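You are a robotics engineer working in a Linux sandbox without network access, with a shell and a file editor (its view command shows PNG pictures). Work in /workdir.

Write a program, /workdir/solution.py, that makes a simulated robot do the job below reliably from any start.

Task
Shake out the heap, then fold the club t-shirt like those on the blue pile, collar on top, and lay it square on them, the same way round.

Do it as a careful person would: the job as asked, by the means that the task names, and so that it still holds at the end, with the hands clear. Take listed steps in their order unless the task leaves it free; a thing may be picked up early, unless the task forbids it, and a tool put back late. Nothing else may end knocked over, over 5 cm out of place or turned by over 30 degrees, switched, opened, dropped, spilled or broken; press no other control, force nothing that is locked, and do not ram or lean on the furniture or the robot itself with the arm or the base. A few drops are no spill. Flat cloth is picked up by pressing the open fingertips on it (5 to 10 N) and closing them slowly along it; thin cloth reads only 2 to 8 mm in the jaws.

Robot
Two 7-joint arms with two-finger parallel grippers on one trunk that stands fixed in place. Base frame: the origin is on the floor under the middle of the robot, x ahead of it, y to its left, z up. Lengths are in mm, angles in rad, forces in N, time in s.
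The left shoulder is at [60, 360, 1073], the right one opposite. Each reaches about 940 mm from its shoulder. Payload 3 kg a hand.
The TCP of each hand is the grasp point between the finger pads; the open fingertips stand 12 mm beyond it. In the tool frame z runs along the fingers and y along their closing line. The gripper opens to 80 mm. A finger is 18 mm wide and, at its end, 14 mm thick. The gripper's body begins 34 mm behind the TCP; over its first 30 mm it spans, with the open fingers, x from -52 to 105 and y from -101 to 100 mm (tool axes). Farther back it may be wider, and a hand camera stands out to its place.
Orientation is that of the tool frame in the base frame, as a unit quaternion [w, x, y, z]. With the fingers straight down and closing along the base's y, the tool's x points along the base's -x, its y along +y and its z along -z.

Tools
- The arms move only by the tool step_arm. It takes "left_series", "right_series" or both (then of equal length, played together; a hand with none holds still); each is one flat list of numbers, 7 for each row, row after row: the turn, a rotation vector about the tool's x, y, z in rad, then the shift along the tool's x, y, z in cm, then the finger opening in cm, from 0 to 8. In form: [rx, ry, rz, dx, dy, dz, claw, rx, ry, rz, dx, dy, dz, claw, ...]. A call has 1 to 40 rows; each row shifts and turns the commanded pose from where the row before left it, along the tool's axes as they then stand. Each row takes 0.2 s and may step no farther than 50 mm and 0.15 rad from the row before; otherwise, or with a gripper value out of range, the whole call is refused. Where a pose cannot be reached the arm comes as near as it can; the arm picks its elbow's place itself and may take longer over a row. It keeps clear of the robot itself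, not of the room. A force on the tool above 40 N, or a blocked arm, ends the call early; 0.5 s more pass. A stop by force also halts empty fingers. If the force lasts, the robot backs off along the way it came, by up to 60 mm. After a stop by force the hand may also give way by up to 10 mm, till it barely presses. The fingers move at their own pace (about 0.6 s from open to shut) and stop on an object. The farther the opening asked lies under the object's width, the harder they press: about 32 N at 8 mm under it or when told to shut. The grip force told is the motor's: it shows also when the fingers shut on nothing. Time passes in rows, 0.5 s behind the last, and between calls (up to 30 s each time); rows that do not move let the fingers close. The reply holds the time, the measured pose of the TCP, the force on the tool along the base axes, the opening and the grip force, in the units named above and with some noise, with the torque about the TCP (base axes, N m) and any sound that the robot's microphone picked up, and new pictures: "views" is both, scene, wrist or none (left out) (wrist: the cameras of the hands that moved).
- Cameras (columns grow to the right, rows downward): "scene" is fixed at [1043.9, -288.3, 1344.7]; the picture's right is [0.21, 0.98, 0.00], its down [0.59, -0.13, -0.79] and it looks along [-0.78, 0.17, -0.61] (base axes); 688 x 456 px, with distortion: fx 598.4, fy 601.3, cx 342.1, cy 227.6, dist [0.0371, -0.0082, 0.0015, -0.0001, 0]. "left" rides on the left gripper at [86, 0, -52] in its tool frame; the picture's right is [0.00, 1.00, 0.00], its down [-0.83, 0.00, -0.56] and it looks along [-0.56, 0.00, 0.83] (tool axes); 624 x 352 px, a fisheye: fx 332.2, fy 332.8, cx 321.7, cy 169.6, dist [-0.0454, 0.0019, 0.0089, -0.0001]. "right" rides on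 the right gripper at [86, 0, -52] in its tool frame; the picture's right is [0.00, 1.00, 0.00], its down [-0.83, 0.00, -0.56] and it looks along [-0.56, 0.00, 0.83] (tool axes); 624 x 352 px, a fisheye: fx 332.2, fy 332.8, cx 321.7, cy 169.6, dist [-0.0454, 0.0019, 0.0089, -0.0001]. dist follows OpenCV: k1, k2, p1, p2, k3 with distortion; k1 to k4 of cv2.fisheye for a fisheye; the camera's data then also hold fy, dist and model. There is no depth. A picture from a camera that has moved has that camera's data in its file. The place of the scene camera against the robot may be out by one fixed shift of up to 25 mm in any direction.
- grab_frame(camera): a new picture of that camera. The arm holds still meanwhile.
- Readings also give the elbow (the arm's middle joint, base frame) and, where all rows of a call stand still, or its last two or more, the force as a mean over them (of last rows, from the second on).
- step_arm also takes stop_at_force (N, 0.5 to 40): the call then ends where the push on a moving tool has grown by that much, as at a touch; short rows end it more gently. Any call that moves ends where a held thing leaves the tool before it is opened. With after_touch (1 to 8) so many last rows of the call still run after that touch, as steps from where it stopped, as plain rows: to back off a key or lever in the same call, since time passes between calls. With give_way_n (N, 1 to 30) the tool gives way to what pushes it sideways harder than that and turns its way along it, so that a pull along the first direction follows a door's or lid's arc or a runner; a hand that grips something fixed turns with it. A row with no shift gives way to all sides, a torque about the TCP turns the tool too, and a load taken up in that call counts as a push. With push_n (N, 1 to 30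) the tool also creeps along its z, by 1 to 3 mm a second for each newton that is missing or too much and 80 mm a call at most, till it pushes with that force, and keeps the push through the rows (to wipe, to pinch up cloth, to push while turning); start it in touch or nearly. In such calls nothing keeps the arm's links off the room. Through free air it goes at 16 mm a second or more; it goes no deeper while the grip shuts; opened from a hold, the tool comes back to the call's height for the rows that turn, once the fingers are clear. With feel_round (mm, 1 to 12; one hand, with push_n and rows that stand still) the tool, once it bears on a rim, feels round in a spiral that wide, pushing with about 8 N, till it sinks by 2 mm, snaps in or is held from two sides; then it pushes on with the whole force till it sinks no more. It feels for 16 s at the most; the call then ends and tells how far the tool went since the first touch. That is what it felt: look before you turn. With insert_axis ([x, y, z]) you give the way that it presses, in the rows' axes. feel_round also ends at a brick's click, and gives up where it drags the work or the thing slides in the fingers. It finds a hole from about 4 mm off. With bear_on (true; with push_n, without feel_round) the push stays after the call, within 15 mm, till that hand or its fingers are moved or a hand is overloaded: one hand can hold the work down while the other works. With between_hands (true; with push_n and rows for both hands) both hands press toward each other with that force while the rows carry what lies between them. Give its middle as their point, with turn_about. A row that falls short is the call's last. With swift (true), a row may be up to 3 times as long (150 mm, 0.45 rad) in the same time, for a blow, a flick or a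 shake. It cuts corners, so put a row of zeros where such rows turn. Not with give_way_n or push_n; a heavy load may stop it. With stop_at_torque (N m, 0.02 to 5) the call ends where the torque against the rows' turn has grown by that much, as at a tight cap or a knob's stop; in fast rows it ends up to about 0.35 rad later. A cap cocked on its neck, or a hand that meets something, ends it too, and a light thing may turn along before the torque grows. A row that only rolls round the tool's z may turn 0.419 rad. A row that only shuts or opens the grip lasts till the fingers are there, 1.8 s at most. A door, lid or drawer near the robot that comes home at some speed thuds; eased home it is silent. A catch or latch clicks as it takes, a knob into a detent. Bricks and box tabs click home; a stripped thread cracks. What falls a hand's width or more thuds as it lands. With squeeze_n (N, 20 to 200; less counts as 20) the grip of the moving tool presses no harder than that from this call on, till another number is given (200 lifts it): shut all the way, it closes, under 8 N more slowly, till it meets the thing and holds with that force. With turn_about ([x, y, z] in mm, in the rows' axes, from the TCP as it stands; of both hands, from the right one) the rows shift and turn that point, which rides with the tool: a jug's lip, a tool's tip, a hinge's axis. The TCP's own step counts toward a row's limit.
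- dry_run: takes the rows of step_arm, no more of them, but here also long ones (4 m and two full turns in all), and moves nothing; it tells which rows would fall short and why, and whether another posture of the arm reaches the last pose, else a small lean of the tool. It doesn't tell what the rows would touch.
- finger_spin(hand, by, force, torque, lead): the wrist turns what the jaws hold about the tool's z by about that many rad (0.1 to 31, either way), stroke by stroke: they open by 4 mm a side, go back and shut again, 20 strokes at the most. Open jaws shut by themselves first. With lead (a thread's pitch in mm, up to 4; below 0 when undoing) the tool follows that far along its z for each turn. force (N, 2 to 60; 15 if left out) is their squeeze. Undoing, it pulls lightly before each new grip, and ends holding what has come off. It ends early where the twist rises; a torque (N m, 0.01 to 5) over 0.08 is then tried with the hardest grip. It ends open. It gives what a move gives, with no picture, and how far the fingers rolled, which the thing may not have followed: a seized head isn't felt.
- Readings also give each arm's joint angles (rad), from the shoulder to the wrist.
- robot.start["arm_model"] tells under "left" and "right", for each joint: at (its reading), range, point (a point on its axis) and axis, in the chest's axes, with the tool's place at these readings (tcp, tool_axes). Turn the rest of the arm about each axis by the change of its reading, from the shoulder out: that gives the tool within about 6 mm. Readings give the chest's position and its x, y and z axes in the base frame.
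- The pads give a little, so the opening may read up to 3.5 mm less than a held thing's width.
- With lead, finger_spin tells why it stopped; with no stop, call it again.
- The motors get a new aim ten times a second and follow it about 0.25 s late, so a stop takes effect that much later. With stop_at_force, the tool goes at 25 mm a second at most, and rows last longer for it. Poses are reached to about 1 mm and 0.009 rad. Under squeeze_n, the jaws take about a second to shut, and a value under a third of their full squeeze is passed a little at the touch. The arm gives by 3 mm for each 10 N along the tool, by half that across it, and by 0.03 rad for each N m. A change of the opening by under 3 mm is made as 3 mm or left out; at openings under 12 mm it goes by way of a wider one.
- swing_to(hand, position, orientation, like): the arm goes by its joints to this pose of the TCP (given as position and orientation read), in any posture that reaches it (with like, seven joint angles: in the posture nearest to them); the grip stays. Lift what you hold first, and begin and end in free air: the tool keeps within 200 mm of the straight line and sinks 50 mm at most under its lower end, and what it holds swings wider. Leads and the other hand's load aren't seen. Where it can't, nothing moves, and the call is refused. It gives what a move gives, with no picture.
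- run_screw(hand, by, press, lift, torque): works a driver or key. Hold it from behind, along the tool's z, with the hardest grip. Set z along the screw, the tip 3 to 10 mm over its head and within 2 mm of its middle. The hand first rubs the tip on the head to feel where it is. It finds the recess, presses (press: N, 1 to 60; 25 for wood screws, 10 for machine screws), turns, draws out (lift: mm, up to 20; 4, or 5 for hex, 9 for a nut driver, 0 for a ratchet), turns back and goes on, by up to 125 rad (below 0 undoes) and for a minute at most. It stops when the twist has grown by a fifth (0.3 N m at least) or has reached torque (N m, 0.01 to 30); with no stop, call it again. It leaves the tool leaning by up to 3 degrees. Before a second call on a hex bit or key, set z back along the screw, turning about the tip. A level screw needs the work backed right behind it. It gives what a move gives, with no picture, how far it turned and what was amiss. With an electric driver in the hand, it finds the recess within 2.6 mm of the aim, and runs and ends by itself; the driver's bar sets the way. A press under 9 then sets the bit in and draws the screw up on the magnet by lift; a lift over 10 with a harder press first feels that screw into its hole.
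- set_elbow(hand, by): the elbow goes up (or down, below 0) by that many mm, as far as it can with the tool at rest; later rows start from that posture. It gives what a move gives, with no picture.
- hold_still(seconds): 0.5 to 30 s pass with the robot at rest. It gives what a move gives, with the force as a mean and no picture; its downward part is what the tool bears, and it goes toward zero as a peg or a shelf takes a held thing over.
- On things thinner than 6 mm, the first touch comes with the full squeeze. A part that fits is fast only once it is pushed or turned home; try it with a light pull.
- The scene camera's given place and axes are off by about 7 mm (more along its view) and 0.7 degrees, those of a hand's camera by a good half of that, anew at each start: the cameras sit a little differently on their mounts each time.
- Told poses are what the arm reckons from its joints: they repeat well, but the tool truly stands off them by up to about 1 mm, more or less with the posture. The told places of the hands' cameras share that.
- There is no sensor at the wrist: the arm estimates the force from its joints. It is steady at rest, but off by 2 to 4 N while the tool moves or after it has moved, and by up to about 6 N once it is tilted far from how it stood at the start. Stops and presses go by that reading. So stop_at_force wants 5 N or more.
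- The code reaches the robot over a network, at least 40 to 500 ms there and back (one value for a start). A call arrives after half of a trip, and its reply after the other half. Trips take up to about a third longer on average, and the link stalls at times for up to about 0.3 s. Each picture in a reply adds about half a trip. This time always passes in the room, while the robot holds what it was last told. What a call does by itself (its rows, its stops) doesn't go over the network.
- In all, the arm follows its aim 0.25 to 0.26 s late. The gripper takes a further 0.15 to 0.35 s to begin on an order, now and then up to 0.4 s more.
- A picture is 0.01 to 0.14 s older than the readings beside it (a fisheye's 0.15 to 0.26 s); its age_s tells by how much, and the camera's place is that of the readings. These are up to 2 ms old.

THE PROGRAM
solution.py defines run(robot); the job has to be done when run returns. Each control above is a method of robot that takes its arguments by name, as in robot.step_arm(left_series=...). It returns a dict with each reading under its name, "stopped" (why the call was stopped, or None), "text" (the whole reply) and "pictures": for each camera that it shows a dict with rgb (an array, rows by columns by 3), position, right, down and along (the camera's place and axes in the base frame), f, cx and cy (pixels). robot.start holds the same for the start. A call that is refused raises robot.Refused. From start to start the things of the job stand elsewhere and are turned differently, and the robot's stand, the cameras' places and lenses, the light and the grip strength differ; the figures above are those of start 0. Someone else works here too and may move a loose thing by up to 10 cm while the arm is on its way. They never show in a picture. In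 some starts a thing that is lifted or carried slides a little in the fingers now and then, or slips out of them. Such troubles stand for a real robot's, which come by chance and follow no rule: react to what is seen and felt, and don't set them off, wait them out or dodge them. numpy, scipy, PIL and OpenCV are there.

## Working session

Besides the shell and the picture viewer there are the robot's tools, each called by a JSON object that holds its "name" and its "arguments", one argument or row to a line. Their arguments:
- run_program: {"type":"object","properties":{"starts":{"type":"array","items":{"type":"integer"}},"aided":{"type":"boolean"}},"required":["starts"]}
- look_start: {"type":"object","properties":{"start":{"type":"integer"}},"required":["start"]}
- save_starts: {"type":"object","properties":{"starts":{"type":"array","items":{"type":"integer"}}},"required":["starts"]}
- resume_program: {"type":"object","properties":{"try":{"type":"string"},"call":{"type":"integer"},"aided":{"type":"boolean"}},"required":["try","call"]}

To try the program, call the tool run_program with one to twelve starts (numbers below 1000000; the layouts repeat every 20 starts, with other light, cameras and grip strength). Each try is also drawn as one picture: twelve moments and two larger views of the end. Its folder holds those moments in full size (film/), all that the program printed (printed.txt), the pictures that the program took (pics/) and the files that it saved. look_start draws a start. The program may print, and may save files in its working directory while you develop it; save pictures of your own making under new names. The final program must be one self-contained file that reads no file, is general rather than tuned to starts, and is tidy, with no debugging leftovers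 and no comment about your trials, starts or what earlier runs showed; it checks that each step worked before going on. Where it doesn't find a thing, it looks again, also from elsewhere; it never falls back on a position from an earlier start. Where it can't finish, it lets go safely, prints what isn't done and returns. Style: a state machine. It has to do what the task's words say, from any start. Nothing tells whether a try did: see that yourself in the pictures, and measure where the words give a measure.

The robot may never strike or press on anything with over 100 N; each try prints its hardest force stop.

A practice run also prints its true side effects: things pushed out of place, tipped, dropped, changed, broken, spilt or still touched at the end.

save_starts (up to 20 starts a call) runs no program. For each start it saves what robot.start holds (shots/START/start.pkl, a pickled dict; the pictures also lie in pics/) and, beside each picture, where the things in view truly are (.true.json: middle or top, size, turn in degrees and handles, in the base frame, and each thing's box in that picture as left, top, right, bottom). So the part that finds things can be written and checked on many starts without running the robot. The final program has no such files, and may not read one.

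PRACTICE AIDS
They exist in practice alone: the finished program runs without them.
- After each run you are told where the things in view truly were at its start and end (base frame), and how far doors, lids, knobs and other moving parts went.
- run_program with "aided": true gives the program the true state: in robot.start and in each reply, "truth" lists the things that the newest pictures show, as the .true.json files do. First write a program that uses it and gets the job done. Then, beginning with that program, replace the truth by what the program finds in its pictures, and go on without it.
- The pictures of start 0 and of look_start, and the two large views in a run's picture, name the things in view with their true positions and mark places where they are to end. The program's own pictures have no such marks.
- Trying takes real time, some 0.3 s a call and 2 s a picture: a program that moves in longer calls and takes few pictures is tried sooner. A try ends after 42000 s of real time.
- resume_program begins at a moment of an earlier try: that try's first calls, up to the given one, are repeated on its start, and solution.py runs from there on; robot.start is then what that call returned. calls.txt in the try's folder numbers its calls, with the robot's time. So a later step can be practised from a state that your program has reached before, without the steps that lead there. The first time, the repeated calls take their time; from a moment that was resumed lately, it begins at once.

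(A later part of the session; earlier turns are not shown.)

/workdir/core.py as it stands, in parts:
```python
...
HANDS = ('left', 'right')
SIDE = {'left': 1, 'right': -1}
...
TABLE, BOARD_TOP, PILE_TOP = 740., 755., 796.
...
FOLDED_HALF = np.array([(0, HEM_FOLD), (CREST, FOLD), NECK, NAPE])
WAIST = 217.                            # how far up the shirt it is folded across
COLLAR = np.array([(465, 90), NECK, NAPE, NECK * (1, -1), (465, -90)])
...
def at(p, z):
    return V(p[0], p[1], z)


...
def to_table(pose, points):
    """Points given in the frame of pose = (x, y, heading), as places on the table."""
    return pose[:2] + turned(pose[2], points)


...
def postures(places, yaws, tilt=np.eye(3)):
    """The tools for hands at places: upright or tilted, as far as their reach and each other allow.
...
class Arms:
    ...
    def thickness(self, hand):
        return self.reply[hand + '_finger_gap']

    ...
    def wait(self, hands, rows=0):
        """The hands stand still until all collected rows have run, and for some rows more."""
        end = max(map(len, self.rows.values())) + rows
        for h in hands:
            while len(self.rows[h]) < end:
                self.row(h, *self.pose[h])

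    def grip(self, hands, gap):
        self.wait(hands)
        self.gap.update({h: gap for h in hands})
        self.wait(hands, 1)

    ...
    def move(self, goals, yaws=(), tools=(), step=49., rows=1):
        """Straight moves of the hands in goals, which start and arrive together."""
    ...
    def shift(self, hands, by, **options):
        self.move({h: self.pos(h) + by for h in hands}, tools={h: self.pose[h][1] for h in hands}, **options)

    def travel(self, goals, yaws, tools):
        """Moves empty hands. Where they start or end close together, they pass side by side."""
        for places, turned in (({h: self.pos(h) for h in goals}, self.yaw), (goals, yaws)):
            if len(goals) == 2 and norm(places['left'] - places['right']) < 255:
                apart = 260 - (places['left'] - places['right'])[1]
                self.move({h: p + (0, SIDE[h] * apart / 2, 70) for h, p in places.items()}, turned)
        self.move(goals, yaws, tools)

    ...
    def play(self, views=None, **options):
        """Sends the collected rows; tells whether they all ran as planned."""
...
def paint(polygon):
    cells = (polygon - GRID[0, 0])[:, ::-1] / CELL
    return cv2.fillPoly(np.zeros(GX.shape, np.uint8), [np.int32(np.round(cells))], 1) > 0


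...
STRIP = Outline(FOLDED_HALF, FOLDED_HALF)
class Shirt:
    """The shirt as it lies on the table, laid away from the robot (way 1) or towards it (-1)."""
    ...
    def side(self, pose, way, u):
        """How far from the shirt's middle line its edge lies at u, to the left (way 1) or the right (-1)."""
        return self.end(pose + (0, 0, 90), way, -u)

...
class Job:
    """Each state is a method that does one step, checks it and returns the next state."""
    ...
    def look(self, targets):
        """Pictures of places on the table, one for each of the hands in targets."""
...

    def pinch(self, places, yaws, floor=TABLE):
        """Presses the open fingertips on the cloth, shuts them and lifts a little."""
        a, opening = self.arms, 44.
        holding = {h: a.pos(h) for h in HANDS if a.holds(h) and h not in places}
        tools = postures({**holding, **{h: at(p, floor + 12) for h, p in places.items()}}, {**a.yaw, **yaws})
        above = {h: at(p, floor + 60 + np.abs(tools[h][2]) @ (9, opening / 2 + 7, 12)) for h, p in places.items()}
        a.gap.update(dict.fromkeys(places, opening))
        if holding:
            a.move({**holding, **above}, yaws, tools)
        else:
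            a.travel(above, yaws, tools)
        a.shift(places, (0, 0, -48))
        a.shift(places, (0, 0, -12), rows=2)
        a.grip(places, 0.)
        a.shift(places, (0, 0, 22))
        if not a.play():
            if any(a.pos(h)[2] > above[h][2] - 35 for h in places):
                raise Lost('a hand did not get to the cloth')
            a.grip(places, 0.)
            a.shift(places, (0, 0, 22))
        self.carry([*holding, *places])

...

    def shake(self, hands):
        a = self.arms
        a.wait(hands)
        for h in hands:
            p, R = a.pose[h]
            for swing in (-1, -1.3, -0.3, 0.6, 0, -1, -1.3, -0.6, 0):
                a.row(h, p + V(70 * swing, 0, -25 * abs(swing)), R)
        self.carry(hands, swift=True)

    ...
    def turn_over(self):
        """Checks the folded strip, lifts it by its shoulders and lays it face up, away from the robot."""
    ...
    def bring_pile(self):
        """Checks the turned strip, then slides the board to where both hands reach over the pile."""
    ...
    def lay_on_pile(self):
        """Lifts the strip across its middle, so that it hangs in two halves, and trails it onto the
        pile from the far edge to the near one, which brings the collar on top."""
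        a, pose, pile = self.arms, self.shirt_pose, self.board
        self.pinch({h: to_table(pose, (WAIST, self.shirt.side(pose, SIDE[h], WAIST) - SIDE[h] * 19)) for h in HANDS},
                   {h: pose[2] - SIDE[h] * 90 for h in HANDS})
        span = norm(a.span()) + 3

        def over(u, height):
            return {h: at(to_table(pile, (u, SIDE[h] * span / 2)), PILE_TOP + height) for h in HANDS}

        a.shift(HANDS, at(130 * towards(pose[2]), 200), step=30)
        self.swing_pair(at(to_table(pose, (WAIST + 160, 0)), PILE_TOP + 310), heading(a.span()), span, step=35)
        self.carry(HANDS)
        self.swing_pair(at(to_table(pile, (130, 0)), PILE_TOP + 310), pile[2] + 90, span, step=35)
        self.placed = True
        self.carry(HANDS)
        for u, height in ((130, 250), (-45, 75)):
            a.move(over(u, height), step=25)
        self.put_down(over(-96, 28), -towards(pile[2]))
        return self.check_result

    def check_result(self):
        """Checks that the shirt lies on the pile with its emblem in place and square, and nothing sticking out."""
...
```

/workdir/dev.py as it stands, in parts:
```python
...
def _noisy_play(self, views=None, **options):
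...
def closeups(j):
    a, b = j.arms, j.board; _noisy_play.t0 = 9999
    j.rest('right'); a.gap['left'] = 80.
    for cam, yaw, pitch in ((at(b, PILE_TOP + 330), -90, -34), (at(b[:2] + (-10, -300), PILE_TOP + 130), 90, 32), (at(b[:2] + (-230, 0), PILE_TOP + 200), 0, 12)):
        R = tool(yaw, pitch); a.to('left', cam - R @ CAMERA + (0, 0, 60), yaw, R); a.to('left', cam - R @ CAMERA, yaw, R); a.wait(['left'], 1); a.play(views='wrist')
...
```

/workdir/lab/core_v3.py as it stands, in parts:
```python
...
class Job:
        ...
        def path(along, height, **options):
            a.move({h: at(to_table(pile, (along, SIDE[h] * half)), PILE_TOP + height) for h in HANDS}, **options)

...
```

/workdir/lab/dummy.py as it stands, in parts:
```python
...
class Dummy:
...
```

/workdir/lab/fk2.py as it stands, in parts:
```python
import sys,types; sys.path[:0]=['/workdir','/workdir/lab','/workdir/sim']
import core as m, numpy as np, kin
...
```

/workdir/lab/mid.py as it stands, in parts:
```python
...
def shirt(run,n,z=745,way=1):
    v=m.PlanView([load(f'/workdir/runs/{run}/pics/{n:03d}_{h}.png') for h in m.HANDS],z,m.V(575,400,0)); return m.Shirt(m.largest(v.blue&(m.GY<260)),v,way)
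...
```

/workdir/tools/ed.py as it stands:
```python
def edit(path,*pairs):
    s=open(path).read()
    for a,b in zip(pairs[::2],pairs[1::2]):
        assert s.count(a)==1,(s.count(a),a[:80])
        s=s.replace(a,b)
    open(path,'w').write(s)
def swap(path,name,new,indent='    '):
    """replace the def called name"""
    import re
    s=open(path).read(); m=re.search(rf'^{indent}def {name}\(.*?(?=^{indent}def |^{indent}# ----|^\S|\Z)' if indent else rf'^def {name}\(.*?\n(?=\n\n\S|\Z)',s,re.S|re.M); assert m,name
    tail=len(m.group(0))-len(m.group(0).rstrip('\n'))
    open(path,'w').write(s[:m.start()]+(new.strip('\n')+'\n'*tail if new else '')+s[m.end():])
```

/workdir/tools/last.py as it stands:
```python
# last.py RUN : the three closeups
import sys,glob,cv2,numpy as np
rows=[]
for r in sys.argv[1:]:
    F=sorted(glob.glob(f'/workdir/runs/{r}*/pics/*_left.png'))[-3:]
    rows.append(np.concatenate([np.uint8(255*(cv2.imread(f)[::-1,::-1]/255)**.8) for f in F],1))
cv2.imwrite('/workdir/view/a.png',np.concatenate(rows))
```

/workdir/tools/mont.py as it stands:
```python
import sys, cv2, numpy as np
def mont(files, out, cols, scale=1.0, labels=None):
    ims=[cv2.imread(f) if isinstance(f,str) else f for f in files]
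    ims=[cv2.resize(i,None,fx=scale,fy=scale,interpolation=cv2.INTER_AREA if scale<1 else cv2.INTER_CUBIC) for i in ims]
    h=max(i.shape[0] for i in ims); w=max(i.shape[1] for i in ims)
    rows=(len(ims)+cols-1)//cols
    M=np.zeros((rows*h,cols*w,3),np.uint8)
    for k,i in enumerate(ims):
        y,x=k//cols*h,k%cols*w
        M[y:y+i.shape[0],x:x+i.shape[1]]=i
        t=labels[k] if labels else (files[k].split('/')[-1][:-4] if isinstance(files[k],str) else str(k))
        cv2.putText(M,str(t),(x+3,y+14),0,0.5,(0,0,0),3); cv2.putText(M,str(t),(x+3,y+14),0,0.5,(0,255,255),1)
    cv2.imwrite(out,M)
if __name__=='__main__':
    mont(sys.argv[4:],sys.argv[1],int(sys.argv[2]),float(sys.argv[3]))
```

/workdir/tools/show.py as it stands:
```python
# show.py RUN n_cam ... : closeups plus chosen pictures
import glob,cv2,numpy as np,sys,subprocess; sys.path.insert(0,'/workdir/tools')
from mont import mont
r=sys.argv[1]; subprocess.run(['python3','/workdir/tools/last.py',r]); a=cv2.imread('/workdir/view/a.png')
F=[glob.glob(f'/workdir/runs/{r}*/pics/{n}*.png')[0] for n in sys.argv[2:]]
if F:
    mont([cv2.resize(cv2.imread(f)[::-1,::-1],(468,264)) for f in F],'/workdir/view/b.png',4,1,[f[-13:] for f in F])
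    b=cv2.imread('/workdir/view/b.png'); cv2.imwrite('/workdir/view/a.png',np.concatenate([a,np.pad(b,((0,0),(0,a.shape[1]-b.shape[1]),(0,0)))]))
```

View /workdir/view/c.png

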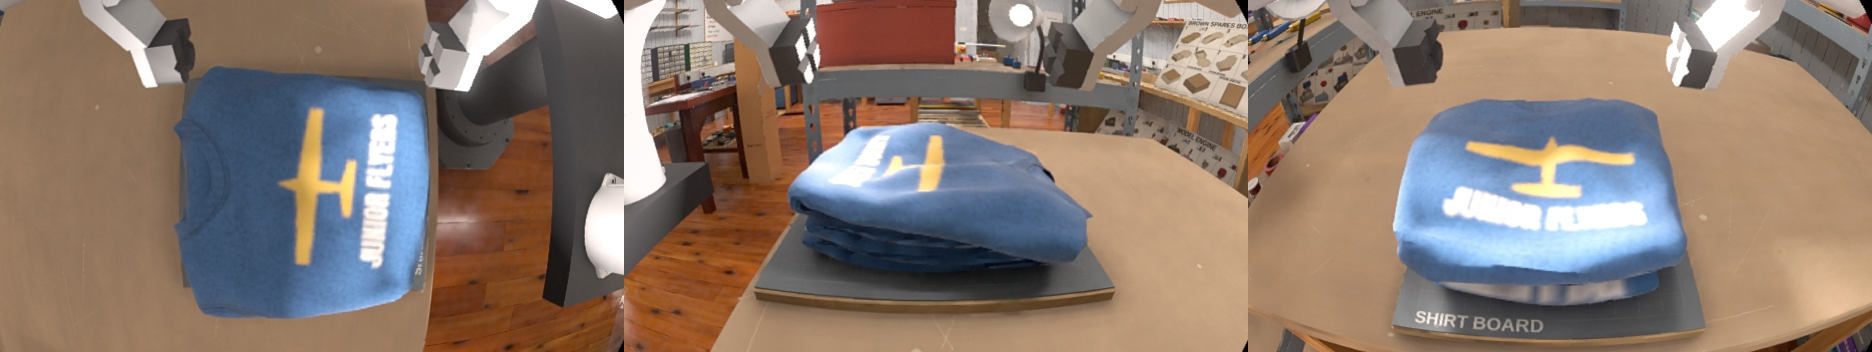

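View /workdir/view/b.png

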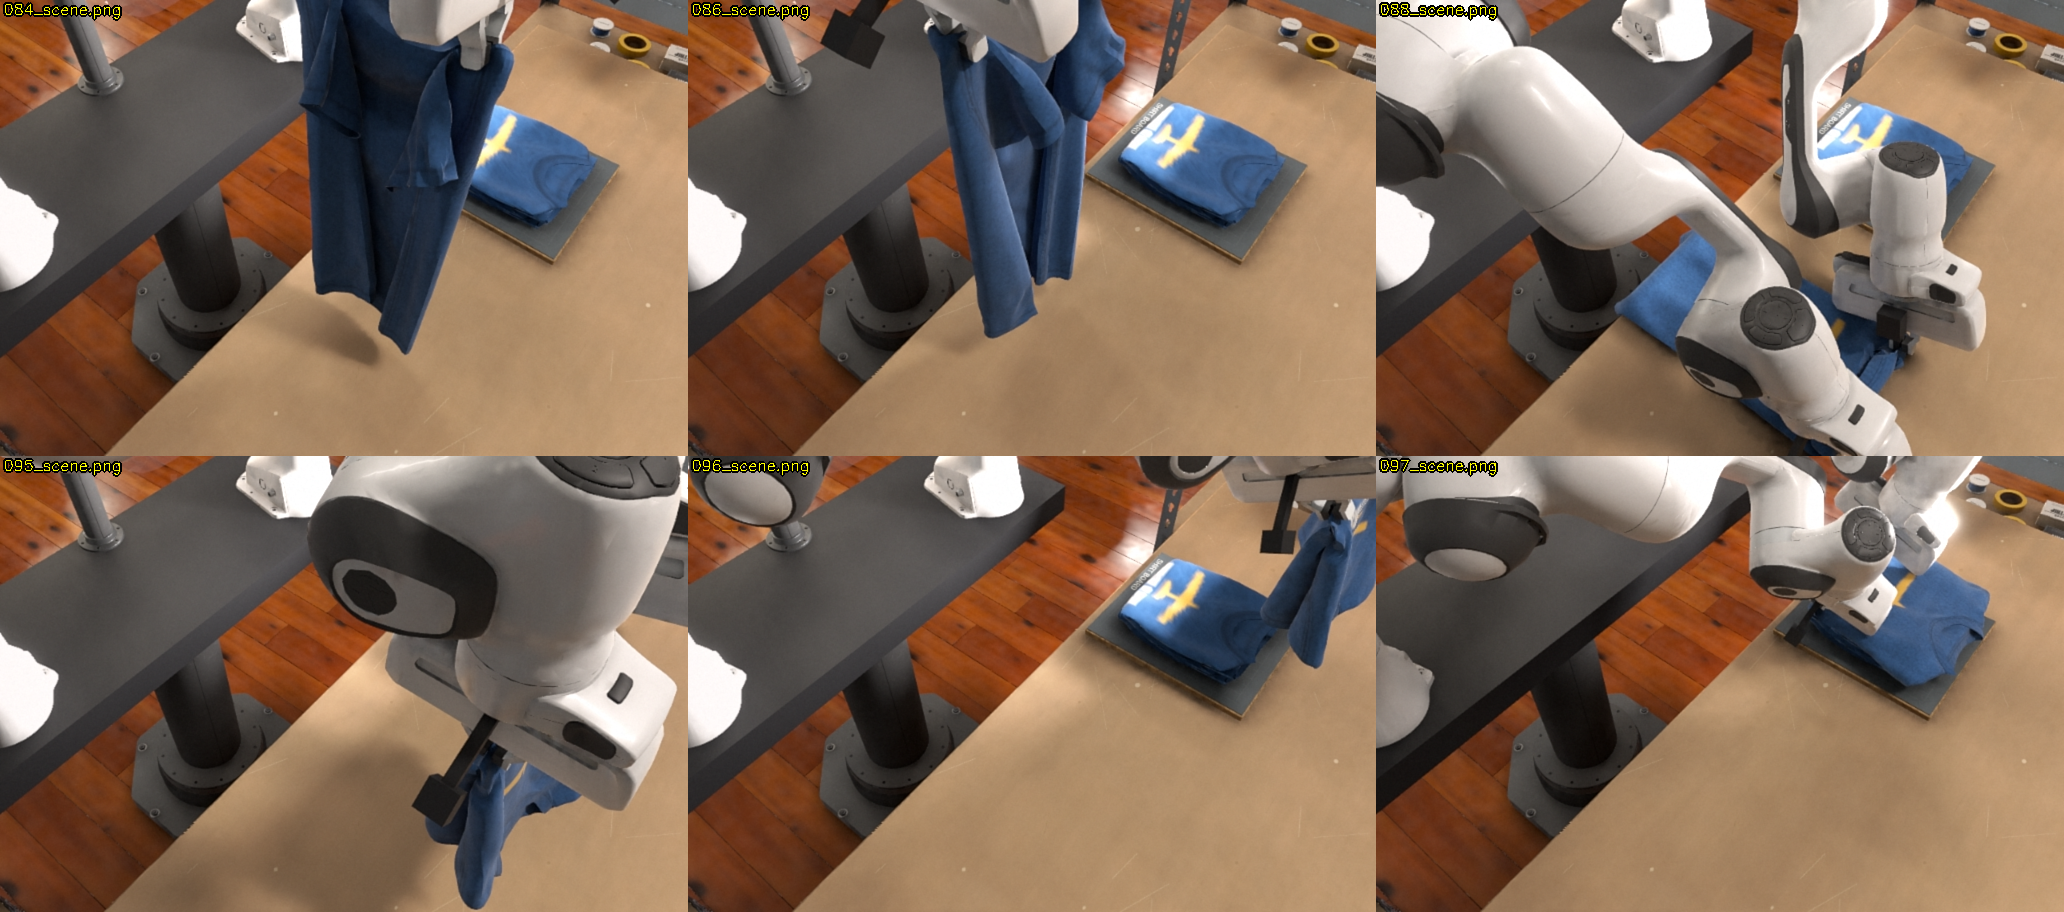

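View /workdir/view/a.png

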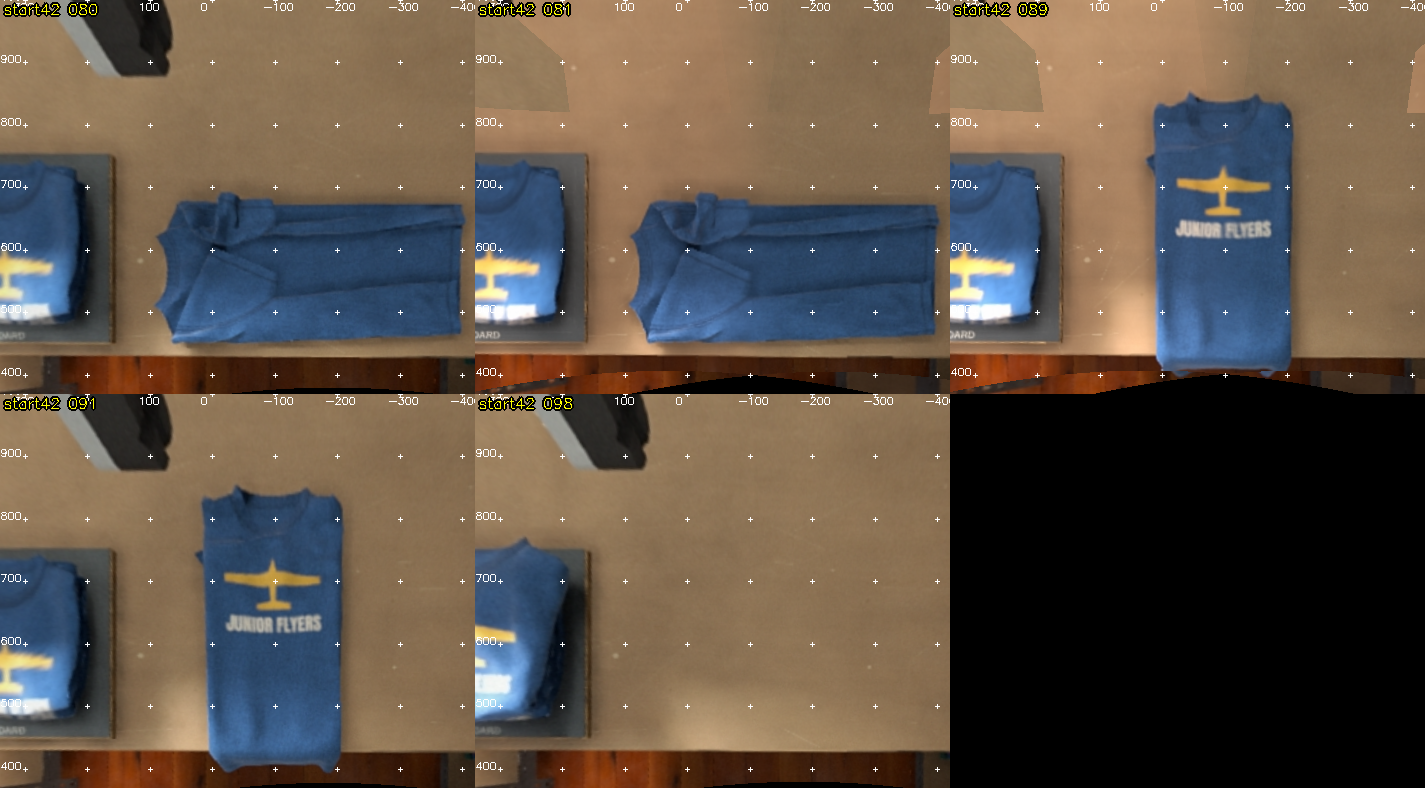

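```bash
cd /workdir; python3 - <<'E'
import sys; sys.path.insert(0,'tools')
from ed import *
edit('core.py',
"""    def pinch(self, places, yaws, floor=TABLE):
        \"\"\"Presses the open fingertips on the cloth, shuts them and lifts a little.\"\"\"
        a, opening = self.arms, 44.
""","""    def pinch(self, places, yaws, floor=TABLE, opening=44.):
        \"\"\"Presses the open fingertips on the cloth, shuts them and lifts a little.\"\"\"
        a = self.arms
""",
"WAIST = 217. ","WAIST = 231. ",
"""        self.pinch({h: to_table(pose, (WAIST, self.shirt.side(pose, SIDE[h], WAIST) - SIDE[h] * 19)) for h in HANDS},
                   {h: pose[2] - SIDE[h] * 90 for h in HANDS})
""","""        self.pinch_waist()
""",
"over(-96, 28)","over(-95, 28)",
"""    def shake(self, hands):
""","""    def pinch_waist(self):
        pose = self.shirt_pose
        self.pinch({h: to_table(pose, (WAIST, self.shirt.side(pose, SIDE[h], WAIST) - SIDE[h] * 19)) for h in HANDS},
                   {h: pose[2] - SIDE[h] * 90 for h in HANDS}, opening=62.)

    def shake(self, hands):
""")
E
cat > tools/exp.py <<'E'


def probe(self):
    a, pose = self.arms, self.shirt_pose
    edge = {h: self.shirt.side(pose, SIDE[h], WAIST) for h in HANDS}
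    for k, (opening, inset, deep) in enumerate(((62, 19, 0), (44, 19, 0), (62, 10, 0), (62, 28, 0), (62, 19, 0))):
        places = {h: to_table(pose, (WAIST, edge[h] - SIDE[h] * inset)) for h in HANDS}
        yaws = {h: pose[2] - SIDE[h] * 90 for h in HANDS}
        tools = postures({h: at(p, TABLE + 12) for h, p in places.items()}, yaws)
        low = {h: at(p, TABLE - deep + np.abs(tools[h][2]) @ (9, opening / 2 + 7, 12)) for h, p in places.items()}
        a.gap.update(dict.fromkeys(HANDS, float(opening)))
        if k == 0: a.travel({h: p + (0, 0, 60) for h, p in low.items()}, yaws, tools)
        a.move({h: p + (0, 0, 14) for h, p in low.items()}, yaws, tools, rows=2)
        a.shift(HANDS, (0, 0, -14), rows=2); a.wait(HANDS, 2); a.play()
        F = [np.round(a.reply[h + '_contact_force'], 0).tolist() for h in HANDS]; Z = [round(a.reply[h + '_position'][2] - low[h][2], 1) for h in HANDS]
        a.grip(HANDS, 0.); a.shift(HANDS, (0, 0, 22)); a.shift(HANDS, (0, 0, 18)); a.play(views='wrist')
        print('PROBE', opening, inset, deep, 'force', F, 'z', Z, 'thick', [a.thickness(h) for h in HANDS])
        if k == 4 or (k >= 3 and min(map(a.thickness, HANDS)) > 5): break
        a.shift(HANDS, (0, 0, -37), rows=2); a.grip(HANDS, float(opening)); a.shift(HANDS, (0, 0, 25))
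Job.pinch_waist = probe


def run(robot):
    j = Job(robot); a = j.arms; _noisy_play.t0 = 999; _noisy_play.job = j
    j.home, j.board = V(599, 204, 1), V(599, 287, 0)
    j.shirt_pose = V(566, -399, 90)
    s = j.turn_over()
    if s == j.bring_pile: s = j.bring_pile()
    if s == j.lay_on_pile:
        j.lay_on_pile()
        j.check_result()
        closeups(j)
E
cat core.py tools/tail_aided.py tools/exp.py > dev.py; cp dev.py solution.py
python3 - <<'E'
import sys,types; sys.path[:0]=['/workdir','/workdir/lab']
import dev as m, numpy as np
from dummy import Dummy
V=m.V
class D(Dummy):
    def reply(s):
        r=Dummy.reply(s); r.update(left_contact_force=[0,0,0],right_contact_force=[0,0,0]); return r
r=D(); j=m.Job(r); m._noisy_play.job=j; j.board=V(599,287,0); pose=j.shirt_pose=V(365,-95,0)
mask=m.paint(m.to_table(pose,m.STRIP.polygon))&m.ON_TABLE; j.shirt=m.Shirt(mask,types.SimpleNamespace(yellow=mask&False))
j.look({'left':(600,290),'right':(600,-190)}); j.lay_on_pile(); j.arms.play(); print(*r.log)
E
```

```text
 #1 look n8 2+0.6 l[509,290,1213]e0 g80.0 q-0.1,0.0,1.6 r[509,-190,1213]e0 g80.0 q0.2,0.1,1.6 
  swing left [-0.14 -0.21  0.25  1.9   0.07  1.64  0.1 ]
 #3 probe n19 7+0.6 l[596,-9,754]e0 g62.0 q0.3,-0.1,0.4 r[596,-179,753]e0 g62.0 q0.1,0.1,0.3 
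 #4 probe n3 8+0.6 l[596,-9,794]e0 g3.5 q0.3,-0.0,0.4 r[596,-179,793]e0 g3.5 q0.1,0.1,0.4 
PROBE 62 19 0 force [[0, 0, 0], [0, 0, 0]] z [np.float64(0.0), np.float64(0.0)] thick [3.5, 3.5]
 #5 probe n10 10+0.6 l[596,-9,754]e0 g44.0 q0.3,0.0,0.4 r[596,-179,753]e0 g44.0 q0.1,0.2,0.3 
 #6 probe n3 12+0.6 l[596,-9,794]e0 g3.5 q0.3,0.0,0.4 r[596,-179,793]e0 g3.5 q0.1,0.2,0.4 
PROBE 44 19 0 force [[0, 0, 0], [0, 0, 0]] z [np.float64(0.0), np.float64(0.0)] thick [3.5, 3.5]
 #7 probe n10 14+0.6 l[596,0,753]e0 g62.0 q0.2,0.1,0.4 r[596,-188,753]e0 g62.0 q0.1,0.2,0.4 
 #8 probe n3 15+0.6 l[596,0,793]e0 g3.5 q0.2,0.1,0.5 r[596,-188,793]e0 g3.5 q0.1,0.2,0.4 
PROBE 62 10 0 force [[0, 0, 0], [0, 0, 0]] z [np.float64(0.0), np.float64(0.0)] thick [3.5, 3.5]
 #9 probe n10 18+0.6 l[596,-18,754]e0 g62.0 q0.3,0.2,0.4 r[596,-170,753]e0 g62.0 q0.1,0.3,0.3 
 #10 probe n3 19+0.6 l[596,-18,794]e0 g3.5 q0.3,0.2,0.4 r[596,-170,793]e0 g3.5 q0.1,0.3,0.4 
PROBE 62 28 0 force [[0, 0, 0], [0, 0, 0]] z [np.float64(0.0), np.float64(0.0)] thick [3.5, 3.5]
 #11 probe n10 22+0.6 l[596,-9,754]e0 g62.0 q0.2,0.2,0.4 r[596,-179,753]e0 g62.0 q0.1,0.2,0.4 
 #12 probe n3 23+0.6 l[596,-9,794]e0 g3.5 q0.2,0.2,0.5 r[596,-179,793]e0 g3.5 q0.1,0.2,0.4 
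PROBE 62 19 0 force [[0, 0, 0], [0, 0, 0]] z [np.float64(0.0), np.float64(0.0)] thick [3.5, 3.5]
 #13 lay_on_pi n12 26+0.6 l[756,-8,1106]e0 g3.5 q0.0,0.1,1.0 r[756,-182,1106]e0 g3.5 q-0.0,0.1,1.4 
 #14 lay_on_pi n11 29+0.6 l[729,374,1106]e0 g3.5 q-0.1,0.0,1.3 r[729,200,1106]e0 g3.5 q0.0,-0.0,0.6 
 #15 put_down n16 33+0.6 l[504,374,824]e0 g3.5 q-0.1,0.0,0.8 r[504,200,824]e0 g3.5 q0.3,0.4,0.8 
== lay_on_pile -> check_result t33 r1
 #16 <module> n5 34+0.6 l[477,374,920]e0 g32.0 q-0.1,-0.0,1.0 r[477,200,920]e0 g32.0 q0.3,0.4,0.9 Traceback (most recent call last):
  File "<stdin>", line 10, in <module>
  File "/workdir/dev.py", line 1261, in _noisy_play
    if name in ('lay_on_pile', 'closeups', 'turn_over', 'put_down', 'look') or _sys._getframe(2).f_code.co_name == 'check_result': _tell(L, _noisy_play.job.board)
                                                                               ~~~~~~~~~~~~~~^^^
ValueError: call stack is not deep enough
```

{"name": "resume_program", "arguments": {
  "try": "021_start42",
  "call": 54,
  "aided": true
}}

```text
start 42: the program ran to its end; ended at 363 s after 27 calls; force stops 0; side effects: shirt board was pushed out of place; picture: runs/025_start42/film.png
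truly, at the start (base frame, mm): club t-shirt middle [621.0, -220.0, 775.0], its own corners (two of the hem, then the upper outer ends) [[702.0, -225.0, 742.0], [626.0, -243.0, 741.0], [604.0, -122.0, 741.0], [682.0, -293.0, 743.0]], the middle of its top edge [530.0, -167.0, 741.0], 17% lying open; parts box middle [458.0, -678.0, 1120.0], turned 178.0 degrees; parts box middle [462.0, -685.0, 1060.0], turned -174.0 degrees; parts box middle [452.0, -683.0, 1012.0], turned -177.0 degrees; parts box middle [461.0, -677.0, 972.0], turned -177.0 degrees; folded club t-shirt middle [602.0, 203.0, 786.0], turned -88.0 degrees; parts box middle [685.0, -681.0, 1050.0], turned -178.0 degrees; parts box middle [697.0, -682.0, 1110.0], turned -178.0 degrees; parts box middle [689.0, -678.0, 1002.0], turned -179.0 degrees; folded club t-shirt middle [599.0, 207.0, 765.0], turned -90.0 degrees; parts box middle [682.0, -683.0, 967.0], turned -180.0 degrees; shirt board middle [599.0, 204.0, 747.0], turned -89.0 degrees
truly, at the end (base frame, mm): club t-shirt middle [577.0, 311.0, 807.0], its own corners (two of the hem, then the upper outer ends) [[656.0, 390.0, 807.0], [670.0, 259.0, 810.0], [627.0, 305.0, 804.0], [631.0, 364.0, 806.0]], the middle of its top edge [705.0, 315.0, 798.0], 31% lying open; folded club t-shirt middle [601.0, 291.0, 786.0], turned -88.0 degrees; folded club t-shirt middle [598.0, 295.0, 765.0], turned -91.0 degrees; shirt board middle [598.0, 292.0, 747.0], turned -90.0 degrees; parts box middle [458.0, -678.0, 1120.0], turned 178.0 degrees; parts box middle [462.0, -685.0, 1060.0], turned -174.0 degrees; parts box middle [452.0, -683.0, 1012.0], turned -177.0 degrees; parts box middle [461.0, -677.0, 972.0], turned -177.0 degrees; parts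 box middle [685.0, -681.0, 1050.0], turned -178.0 degrees; parts box middle [697.0, -682.0, 1110.0], turned -178.0 degrees; parts box middle [689.0, -678.0, 1002.0], turned -179.0 degrees; parts box middle [682.0, -683.0, 967.0], turned -180.0 degrees
,0.5 r[599,-188,756]e3 g62.1 q0.3,-0.2,0.4 
 #17 probe n3 320+6.2 l[598,2,795]e3 g7.2 q0.4,-0.2,0.5 r[599,-188,792]e1 g6.4 q0.3,-0.2,0.4 
PROBE 62 10 0 force [[-3.0, 3.0, 6.0], [-3.0, -0.0, 5.0]] z [np.float64(4.7), np.float64(3.2)] thick [7.2, 6.4]
 #18 probe n10 324+1.6 l[598,-16,759]e5 g61.8 q0.5,-0.2,0.4 r[600,-169,758]e5 g62.1 q0.3,-0.1,0.3 
 #19 probe n3 330+6.2 l[597,-16,796]e3 g6.7 q0.5,-0.2,0.4 r[598,-170,794]e1 g7.5 q0.4,-0.1,0.4 
PROBE 62 28 0 force [[-2.0, 3.0, 7.0], [-3.0, 1.0, 10.0]] z [np.float64(4.7), np.float64(4.4)] thick [6.7, 7.5]
 #20 lay_on_pi n12 334+1.0 l[758,-14,1108]e3 g6.7 q0.5,-0.2,1.0 r[758,-170,1108]e2 g7.5 q0.4,-0.1,1.4 
   T  hand 160,-302,312 hem 152,-327,102 162,-441,93 slv 148,-372,160 150,-337,146 nape 191,-355,87 mid 165,-367,208 box 179,-479,109 221,-261,122 138,-269,105 120,-476,106 top 332.0
 #21 lay_on_pi n11 337+0.9 l[730,366,1106]e2 g6.7 q0.4,-0.1,1.3 r[726,211,1107]e3 g7.2 q0.3,-0.3,0.6 
   T  hand 132,74,309 hem 118,88,100 157,-31,102 slv 130,4,162 111,72,141 nape 161,18,88 mid 137,17,210 box 126,-103,305 159,-94,280 187,122,120 91,119,111 top 330.0
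 #22 put_down n16 341+0.8 l[505,367,826]e3 g6.7 q0.4,-0.2,0.9 r[502,211,826]e3 g7.2 q0.7,-0.0,0.8 
   T  hand -93,75,29 hem 57,97,12 72,-31,14 slv 29,14,8 32,72,10 nape 108,24,2 mid -19,18,14 box -107,-97,2 91,-98,4 88,135,4 -101,120,15 top 48.0
== lay_on_pile -> check_result t341 r1798
 #23 look n21 346+1.4 l[509,289,1214]e2 g80.0 q0.7,0.2,1.7 r[509,-189,1214]e1 g80.0 q0.3,0.1,1.6 
   T  hand -89,0,417 hem 57,101,11 71,-30,14 slv 28,16,8 32,75,10 nape 106,26,2 mid -22,22,11 box -123,-94,26 88,-98,3 88,137,-2 -135,118,11 top 33.0
  swing left [-0.28 -0.22  0.38  1.91  0.1   1.64  0.07]
  check check_result False [15, 26, -11, 17, 0] (22, 22, 24, 25, 14)
== check_result -> return_pile t348 r1888
 #25 closeups n20 353+0.7 l[600,248,1036]e2 g80.0 q0.5,-0.7,1.3 r[401,-370,1121]e2 g80.0 q0.0,0.0,1.3 
   T  hand 2,-44,239 hem 58,98,11 72,-33,14 slv 29,13,8 33,72,10 nape 107,23,2 mid -21,19,11 box -123,-96,26 88,-101,3 89,134,-2 -134,116,11 top 33.0
 #26 closeups n25 359+1.2 l[590,92,928]e3 g80.0 q-1.0,0.2,1.2 
   T  hand -8,-200,131 hem 58,98,11 72,-33,14 slv 29,13,8 33,72,10 nape 107,23,2 mid -21,19,11 box -123,-96,26 88,-101,3 89,134,-2 -134,116,11 top 33.0
 #27 closeups n15 363+0.7 l[464,290,963]e1 g80.0 q-1.2,-1.1,0.9 
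   T  hand -134,-2,167 hem 58,98,11 72,-33,14 slv 29,13,8 33,72,10 nape 107,23,2 mid -21,19,11 box -123,-96,26 88,-101,3 89,134,-2 -134,116,11 top 33.0
```

```bash
cd /workdir; grep -E 'PROBE|probe|check|lay_on|put_down|T  ' runs/025_start42/printed.txt | tail -32 | cut -c1-200; python3 tools/show.py 025_start42; ls runs/025_start42/pics | grep png | tr '\n' ' '
```

```text
   T  hand -78,-284,443 hem -61,-369,4 -11,-445,12 slv -21,-415,352 -48,-270,350 nape -111,-361,434 mid -77,-381,254 box -100,-476,444 -6,-454,15 -44,-262,343 -95,-269,428 top 452.0
 #7 put_down n22 277+0.7 l[782,5,766]e3 g3.2 q0.2,-0.3,0.4 r[779,-171,765]e3 g3.2 q0.0,0.1,0.2 
   T  hand 184,-287,-29 hem -172,-341,-110 -175,-436,-115 slv 129,-426,-55 142,-260,-52 nape 167,-371,-18 mid 26,-375,-52 box -197,-479,-104 185,-483,-39 190,-269,-48 -209,-286,-94 top -5.0
   T  hand -59,-257,415 hem -170,-336,-109 -176,-431,-114 slv 127,-420,-55 143,-254,-53 nape 234,-371,-54 mid 27,-370,-53 box -198,-474,-104 214,-476,-37 221,-275,-42 -207,-283,-96 top -22.0
  check bring_pile True [8, 11, 4] (24, 24, 20)
   T  hand -92,0,416 hem -170,-336,-109 -176,-431,-114 slv 127,-420,-55 143,-254,-53 nape 234,-371,-54 mid 27,-370,-53 box -198,-474,-104 214,-476,-37 221,-275,-42 -207,-283,-96 top -22.0
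== bring_pile -> lay_on_pile t289 r642
 #12 probe n19 294+0.7 l[598,-8,758]e6 g62.1 q0.4,-0.2,0.4 r[599,-178,757]e4 g61.5 q0.3,-0.1,0.4 
 #13 probe n3 300+5.5 l[598,-7,796]e3 g6.7 q0.5,-0.2,0.5 r[598,-179,793]e0 g6.7 q0.3,-0.1,0.4 
PROBE 62 19 0 force [[-2.0, 3.0, 8.0], [-2.0, -0.0, 9.0]] z [np.float64(4.7), np.float64(4.3)] thick [6.7, 6.7]
 #14 probe n10 303+1.4 l[598,-8,758]e6 g44.4 q0.4,-0.2,0.4 r[599,-179,757]e4 g43.8 q0.3,-0.1,0.4 
 #15 probe n3 310+5.9 l[597,-7,795]e3 g7.0 q0.5,-0.2,0.5 r[599,-179,793]e0 g2.9 q0.3,-0.1,0.4 
PROBE 44 19 0 force [[-2.0, 4.0, 6.0], [-2.0, -1.0, 7.0]] z [np.float64(4.8), np.float64(4.3)] thick [7.0, 2.9]
 #16 probe n10 313+1.4 l[598,2,758]e5 g61.8 q0.4,-0.3,0.5 r[599,-188,756]e3 g62.1 q0.3,-0.2,0.4 
 #17 probe n3 320+6.2 l[598,2,795]e3 g7.2 q0.4,-0.2,0.5 r[599,-188,792]e1 g6.4 q0.3,-0.2,0.4 
PROBE 62 10 0 force [[-3.0, 3.0, 6.0], [-3.0, -0.0, 5.0]] z [np.float64(4.7), np.float64(3.2)] thick [7.2, 6.4]
 #18 probe n10 324+1.6 l[598,-16,759]e5 g61.8 q0.5,-0.2,0.4 r[600,-169,758]e5 g62.1 q0.3,-0.1,0.3 
 #19 probe n3 330+6.2 l[597,-16,796]e3 g6.7 q0.5,-0.2,0.4 r[598,-170,794]e1 g7.5 q0.4,-0.1,0.4 
PROBE 62 28 0 force [[-2.0, 3.0, 7.0], [-3.0, 1.0, 10.0]] z [np.float64(4.7), np.float64(4.4)] thick [6.7, 7.5]
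 #20 lay_on_pi n12 334+1.0 l[758,-14,1108]e3 g6.7 q0.5,-0.2,1.0 r[758,-170,1108]e2 g7.5 q0.4,-0.1,1.4 
   T  hand 160,-302,312 hem 152,-327,102 162,-441,93 slv 148,-372,160 150,-337,146 nape 191,-355,87 mid 165,-367,208 box 179,-479,109 221,-261,122 138,-269,105 120,-476,106 top 332.0
 #21 lay_on_pi n11 337+0.9 l[730,366,1106]e2 g6.7 q0.4,-0.1,1.3 r[726,211,1107]e3 g7.2 q0.3,-0.3,0.6 
   T  hand 132,74,309 hem 118,88,100 157,-31,102 slv 130,4,162 111,72,141 nape 161,18,88 mid 137,17,210 box 126,-103,305 159,-94,280 187,122,120 91,119,111 top 330.0
 #22 put_down n16 341+0.8 l[505,367,826]e3 g6.7 q0.4,-0.2,0.9 r[502,211,826]e3 g7.2 q0.7,-0.0,0.8 
   T  hand -93,75,29 hem 57,97,12 72,-31,14 slv 29,14,8 32,72,10 nape 108,24,2 mid -19,18,14 box -107,-97,2 91,-98,4 88,135,4 -101,120,15 top 48.0
== lay_on_pile -> check_result t341 r1798
   T  hand -89,0,417 hem 57,101,11 71,-30,14 slv 28,16,8 32,75,10 nape 106,26,2 mid -22,22,11 box -123,-94,26 88,-98,3 88,137,-2 -135,118,11 top 33.0
  check check_result False [15, 26, -11, 17, 0] (22, 22, 24, 25, 14)
== check_result -> return_pile t348 r1888
   T  hand 2,-44,239 hem 58,98,11 72,-33,14 slv 29,13,8 33,72,10 nape 107,23,2 mid -21,19,11 box -123,-96,26 88,-101,3 89,134,-2 -134,116,11 top 33.0
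   T  hand -8,-200,131 hem 58,98,11 72,-33,14 slv 29,13,8 33,72,10 nape 107,23,2 mid -21,19,11 box -123,-96,26 88,-101,3 89,134,-2 -134,116,11 top 33.0
   T  hand -134,-2,167 hem 58,98,11 72,-33,14 slv 29,13,8 33,72,10 nape 107,23,2 mid -21,19,11 box -123,-96,26 88,-101,3 89,134,-2 -134,116,11 top 33.0
081_left.png 081_right.png 082_left.png 082_right.png 085_left.png 085_right.png 085_scene.png 087_left.png 087_right.png 087_scene.png 089_left.png 089_right.png 089_scene.png 090_left.png 090_right.png 092_left.png 092_right.png 096_left.png 096_right.png 098_left.png 098_right.png 101_left.png 101_right.png 103_left.png 103_right.png 105_left.png 105_right.png 105_scene.png 106_left.png 106_right.png 106_scene.png 107_left.png 107_right.png 107_scene.png 108_left.png 108_right.png 110_left.png 110_right.png 111_left.png 113_left.png 
```

```bash
cd /workdir; python3 - <<'E'
import cv2,sys,glob; sys.path.insert(0,'tools')
from mont import mont
import numpy as np
R='runs/025_start42/pics/'
F=['096_left','096_right','098_right','103_left','103_right','105_left','105_right','106_left','106_right']
mont([cv2.imread(R+f+'.png')[::-1,::-1] for f in F],'view/b.png',3,1,F)
a=cv2.imread('view/a.png'); b=cv2.imread('view/b.png'); cv2.imwrite('view/b.png',np.vstack([a,b]))
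E
python3 tools/tops.py runs/025_start42 s=1.6 c=3 a=90 b=91
```

```text
(no output)
```

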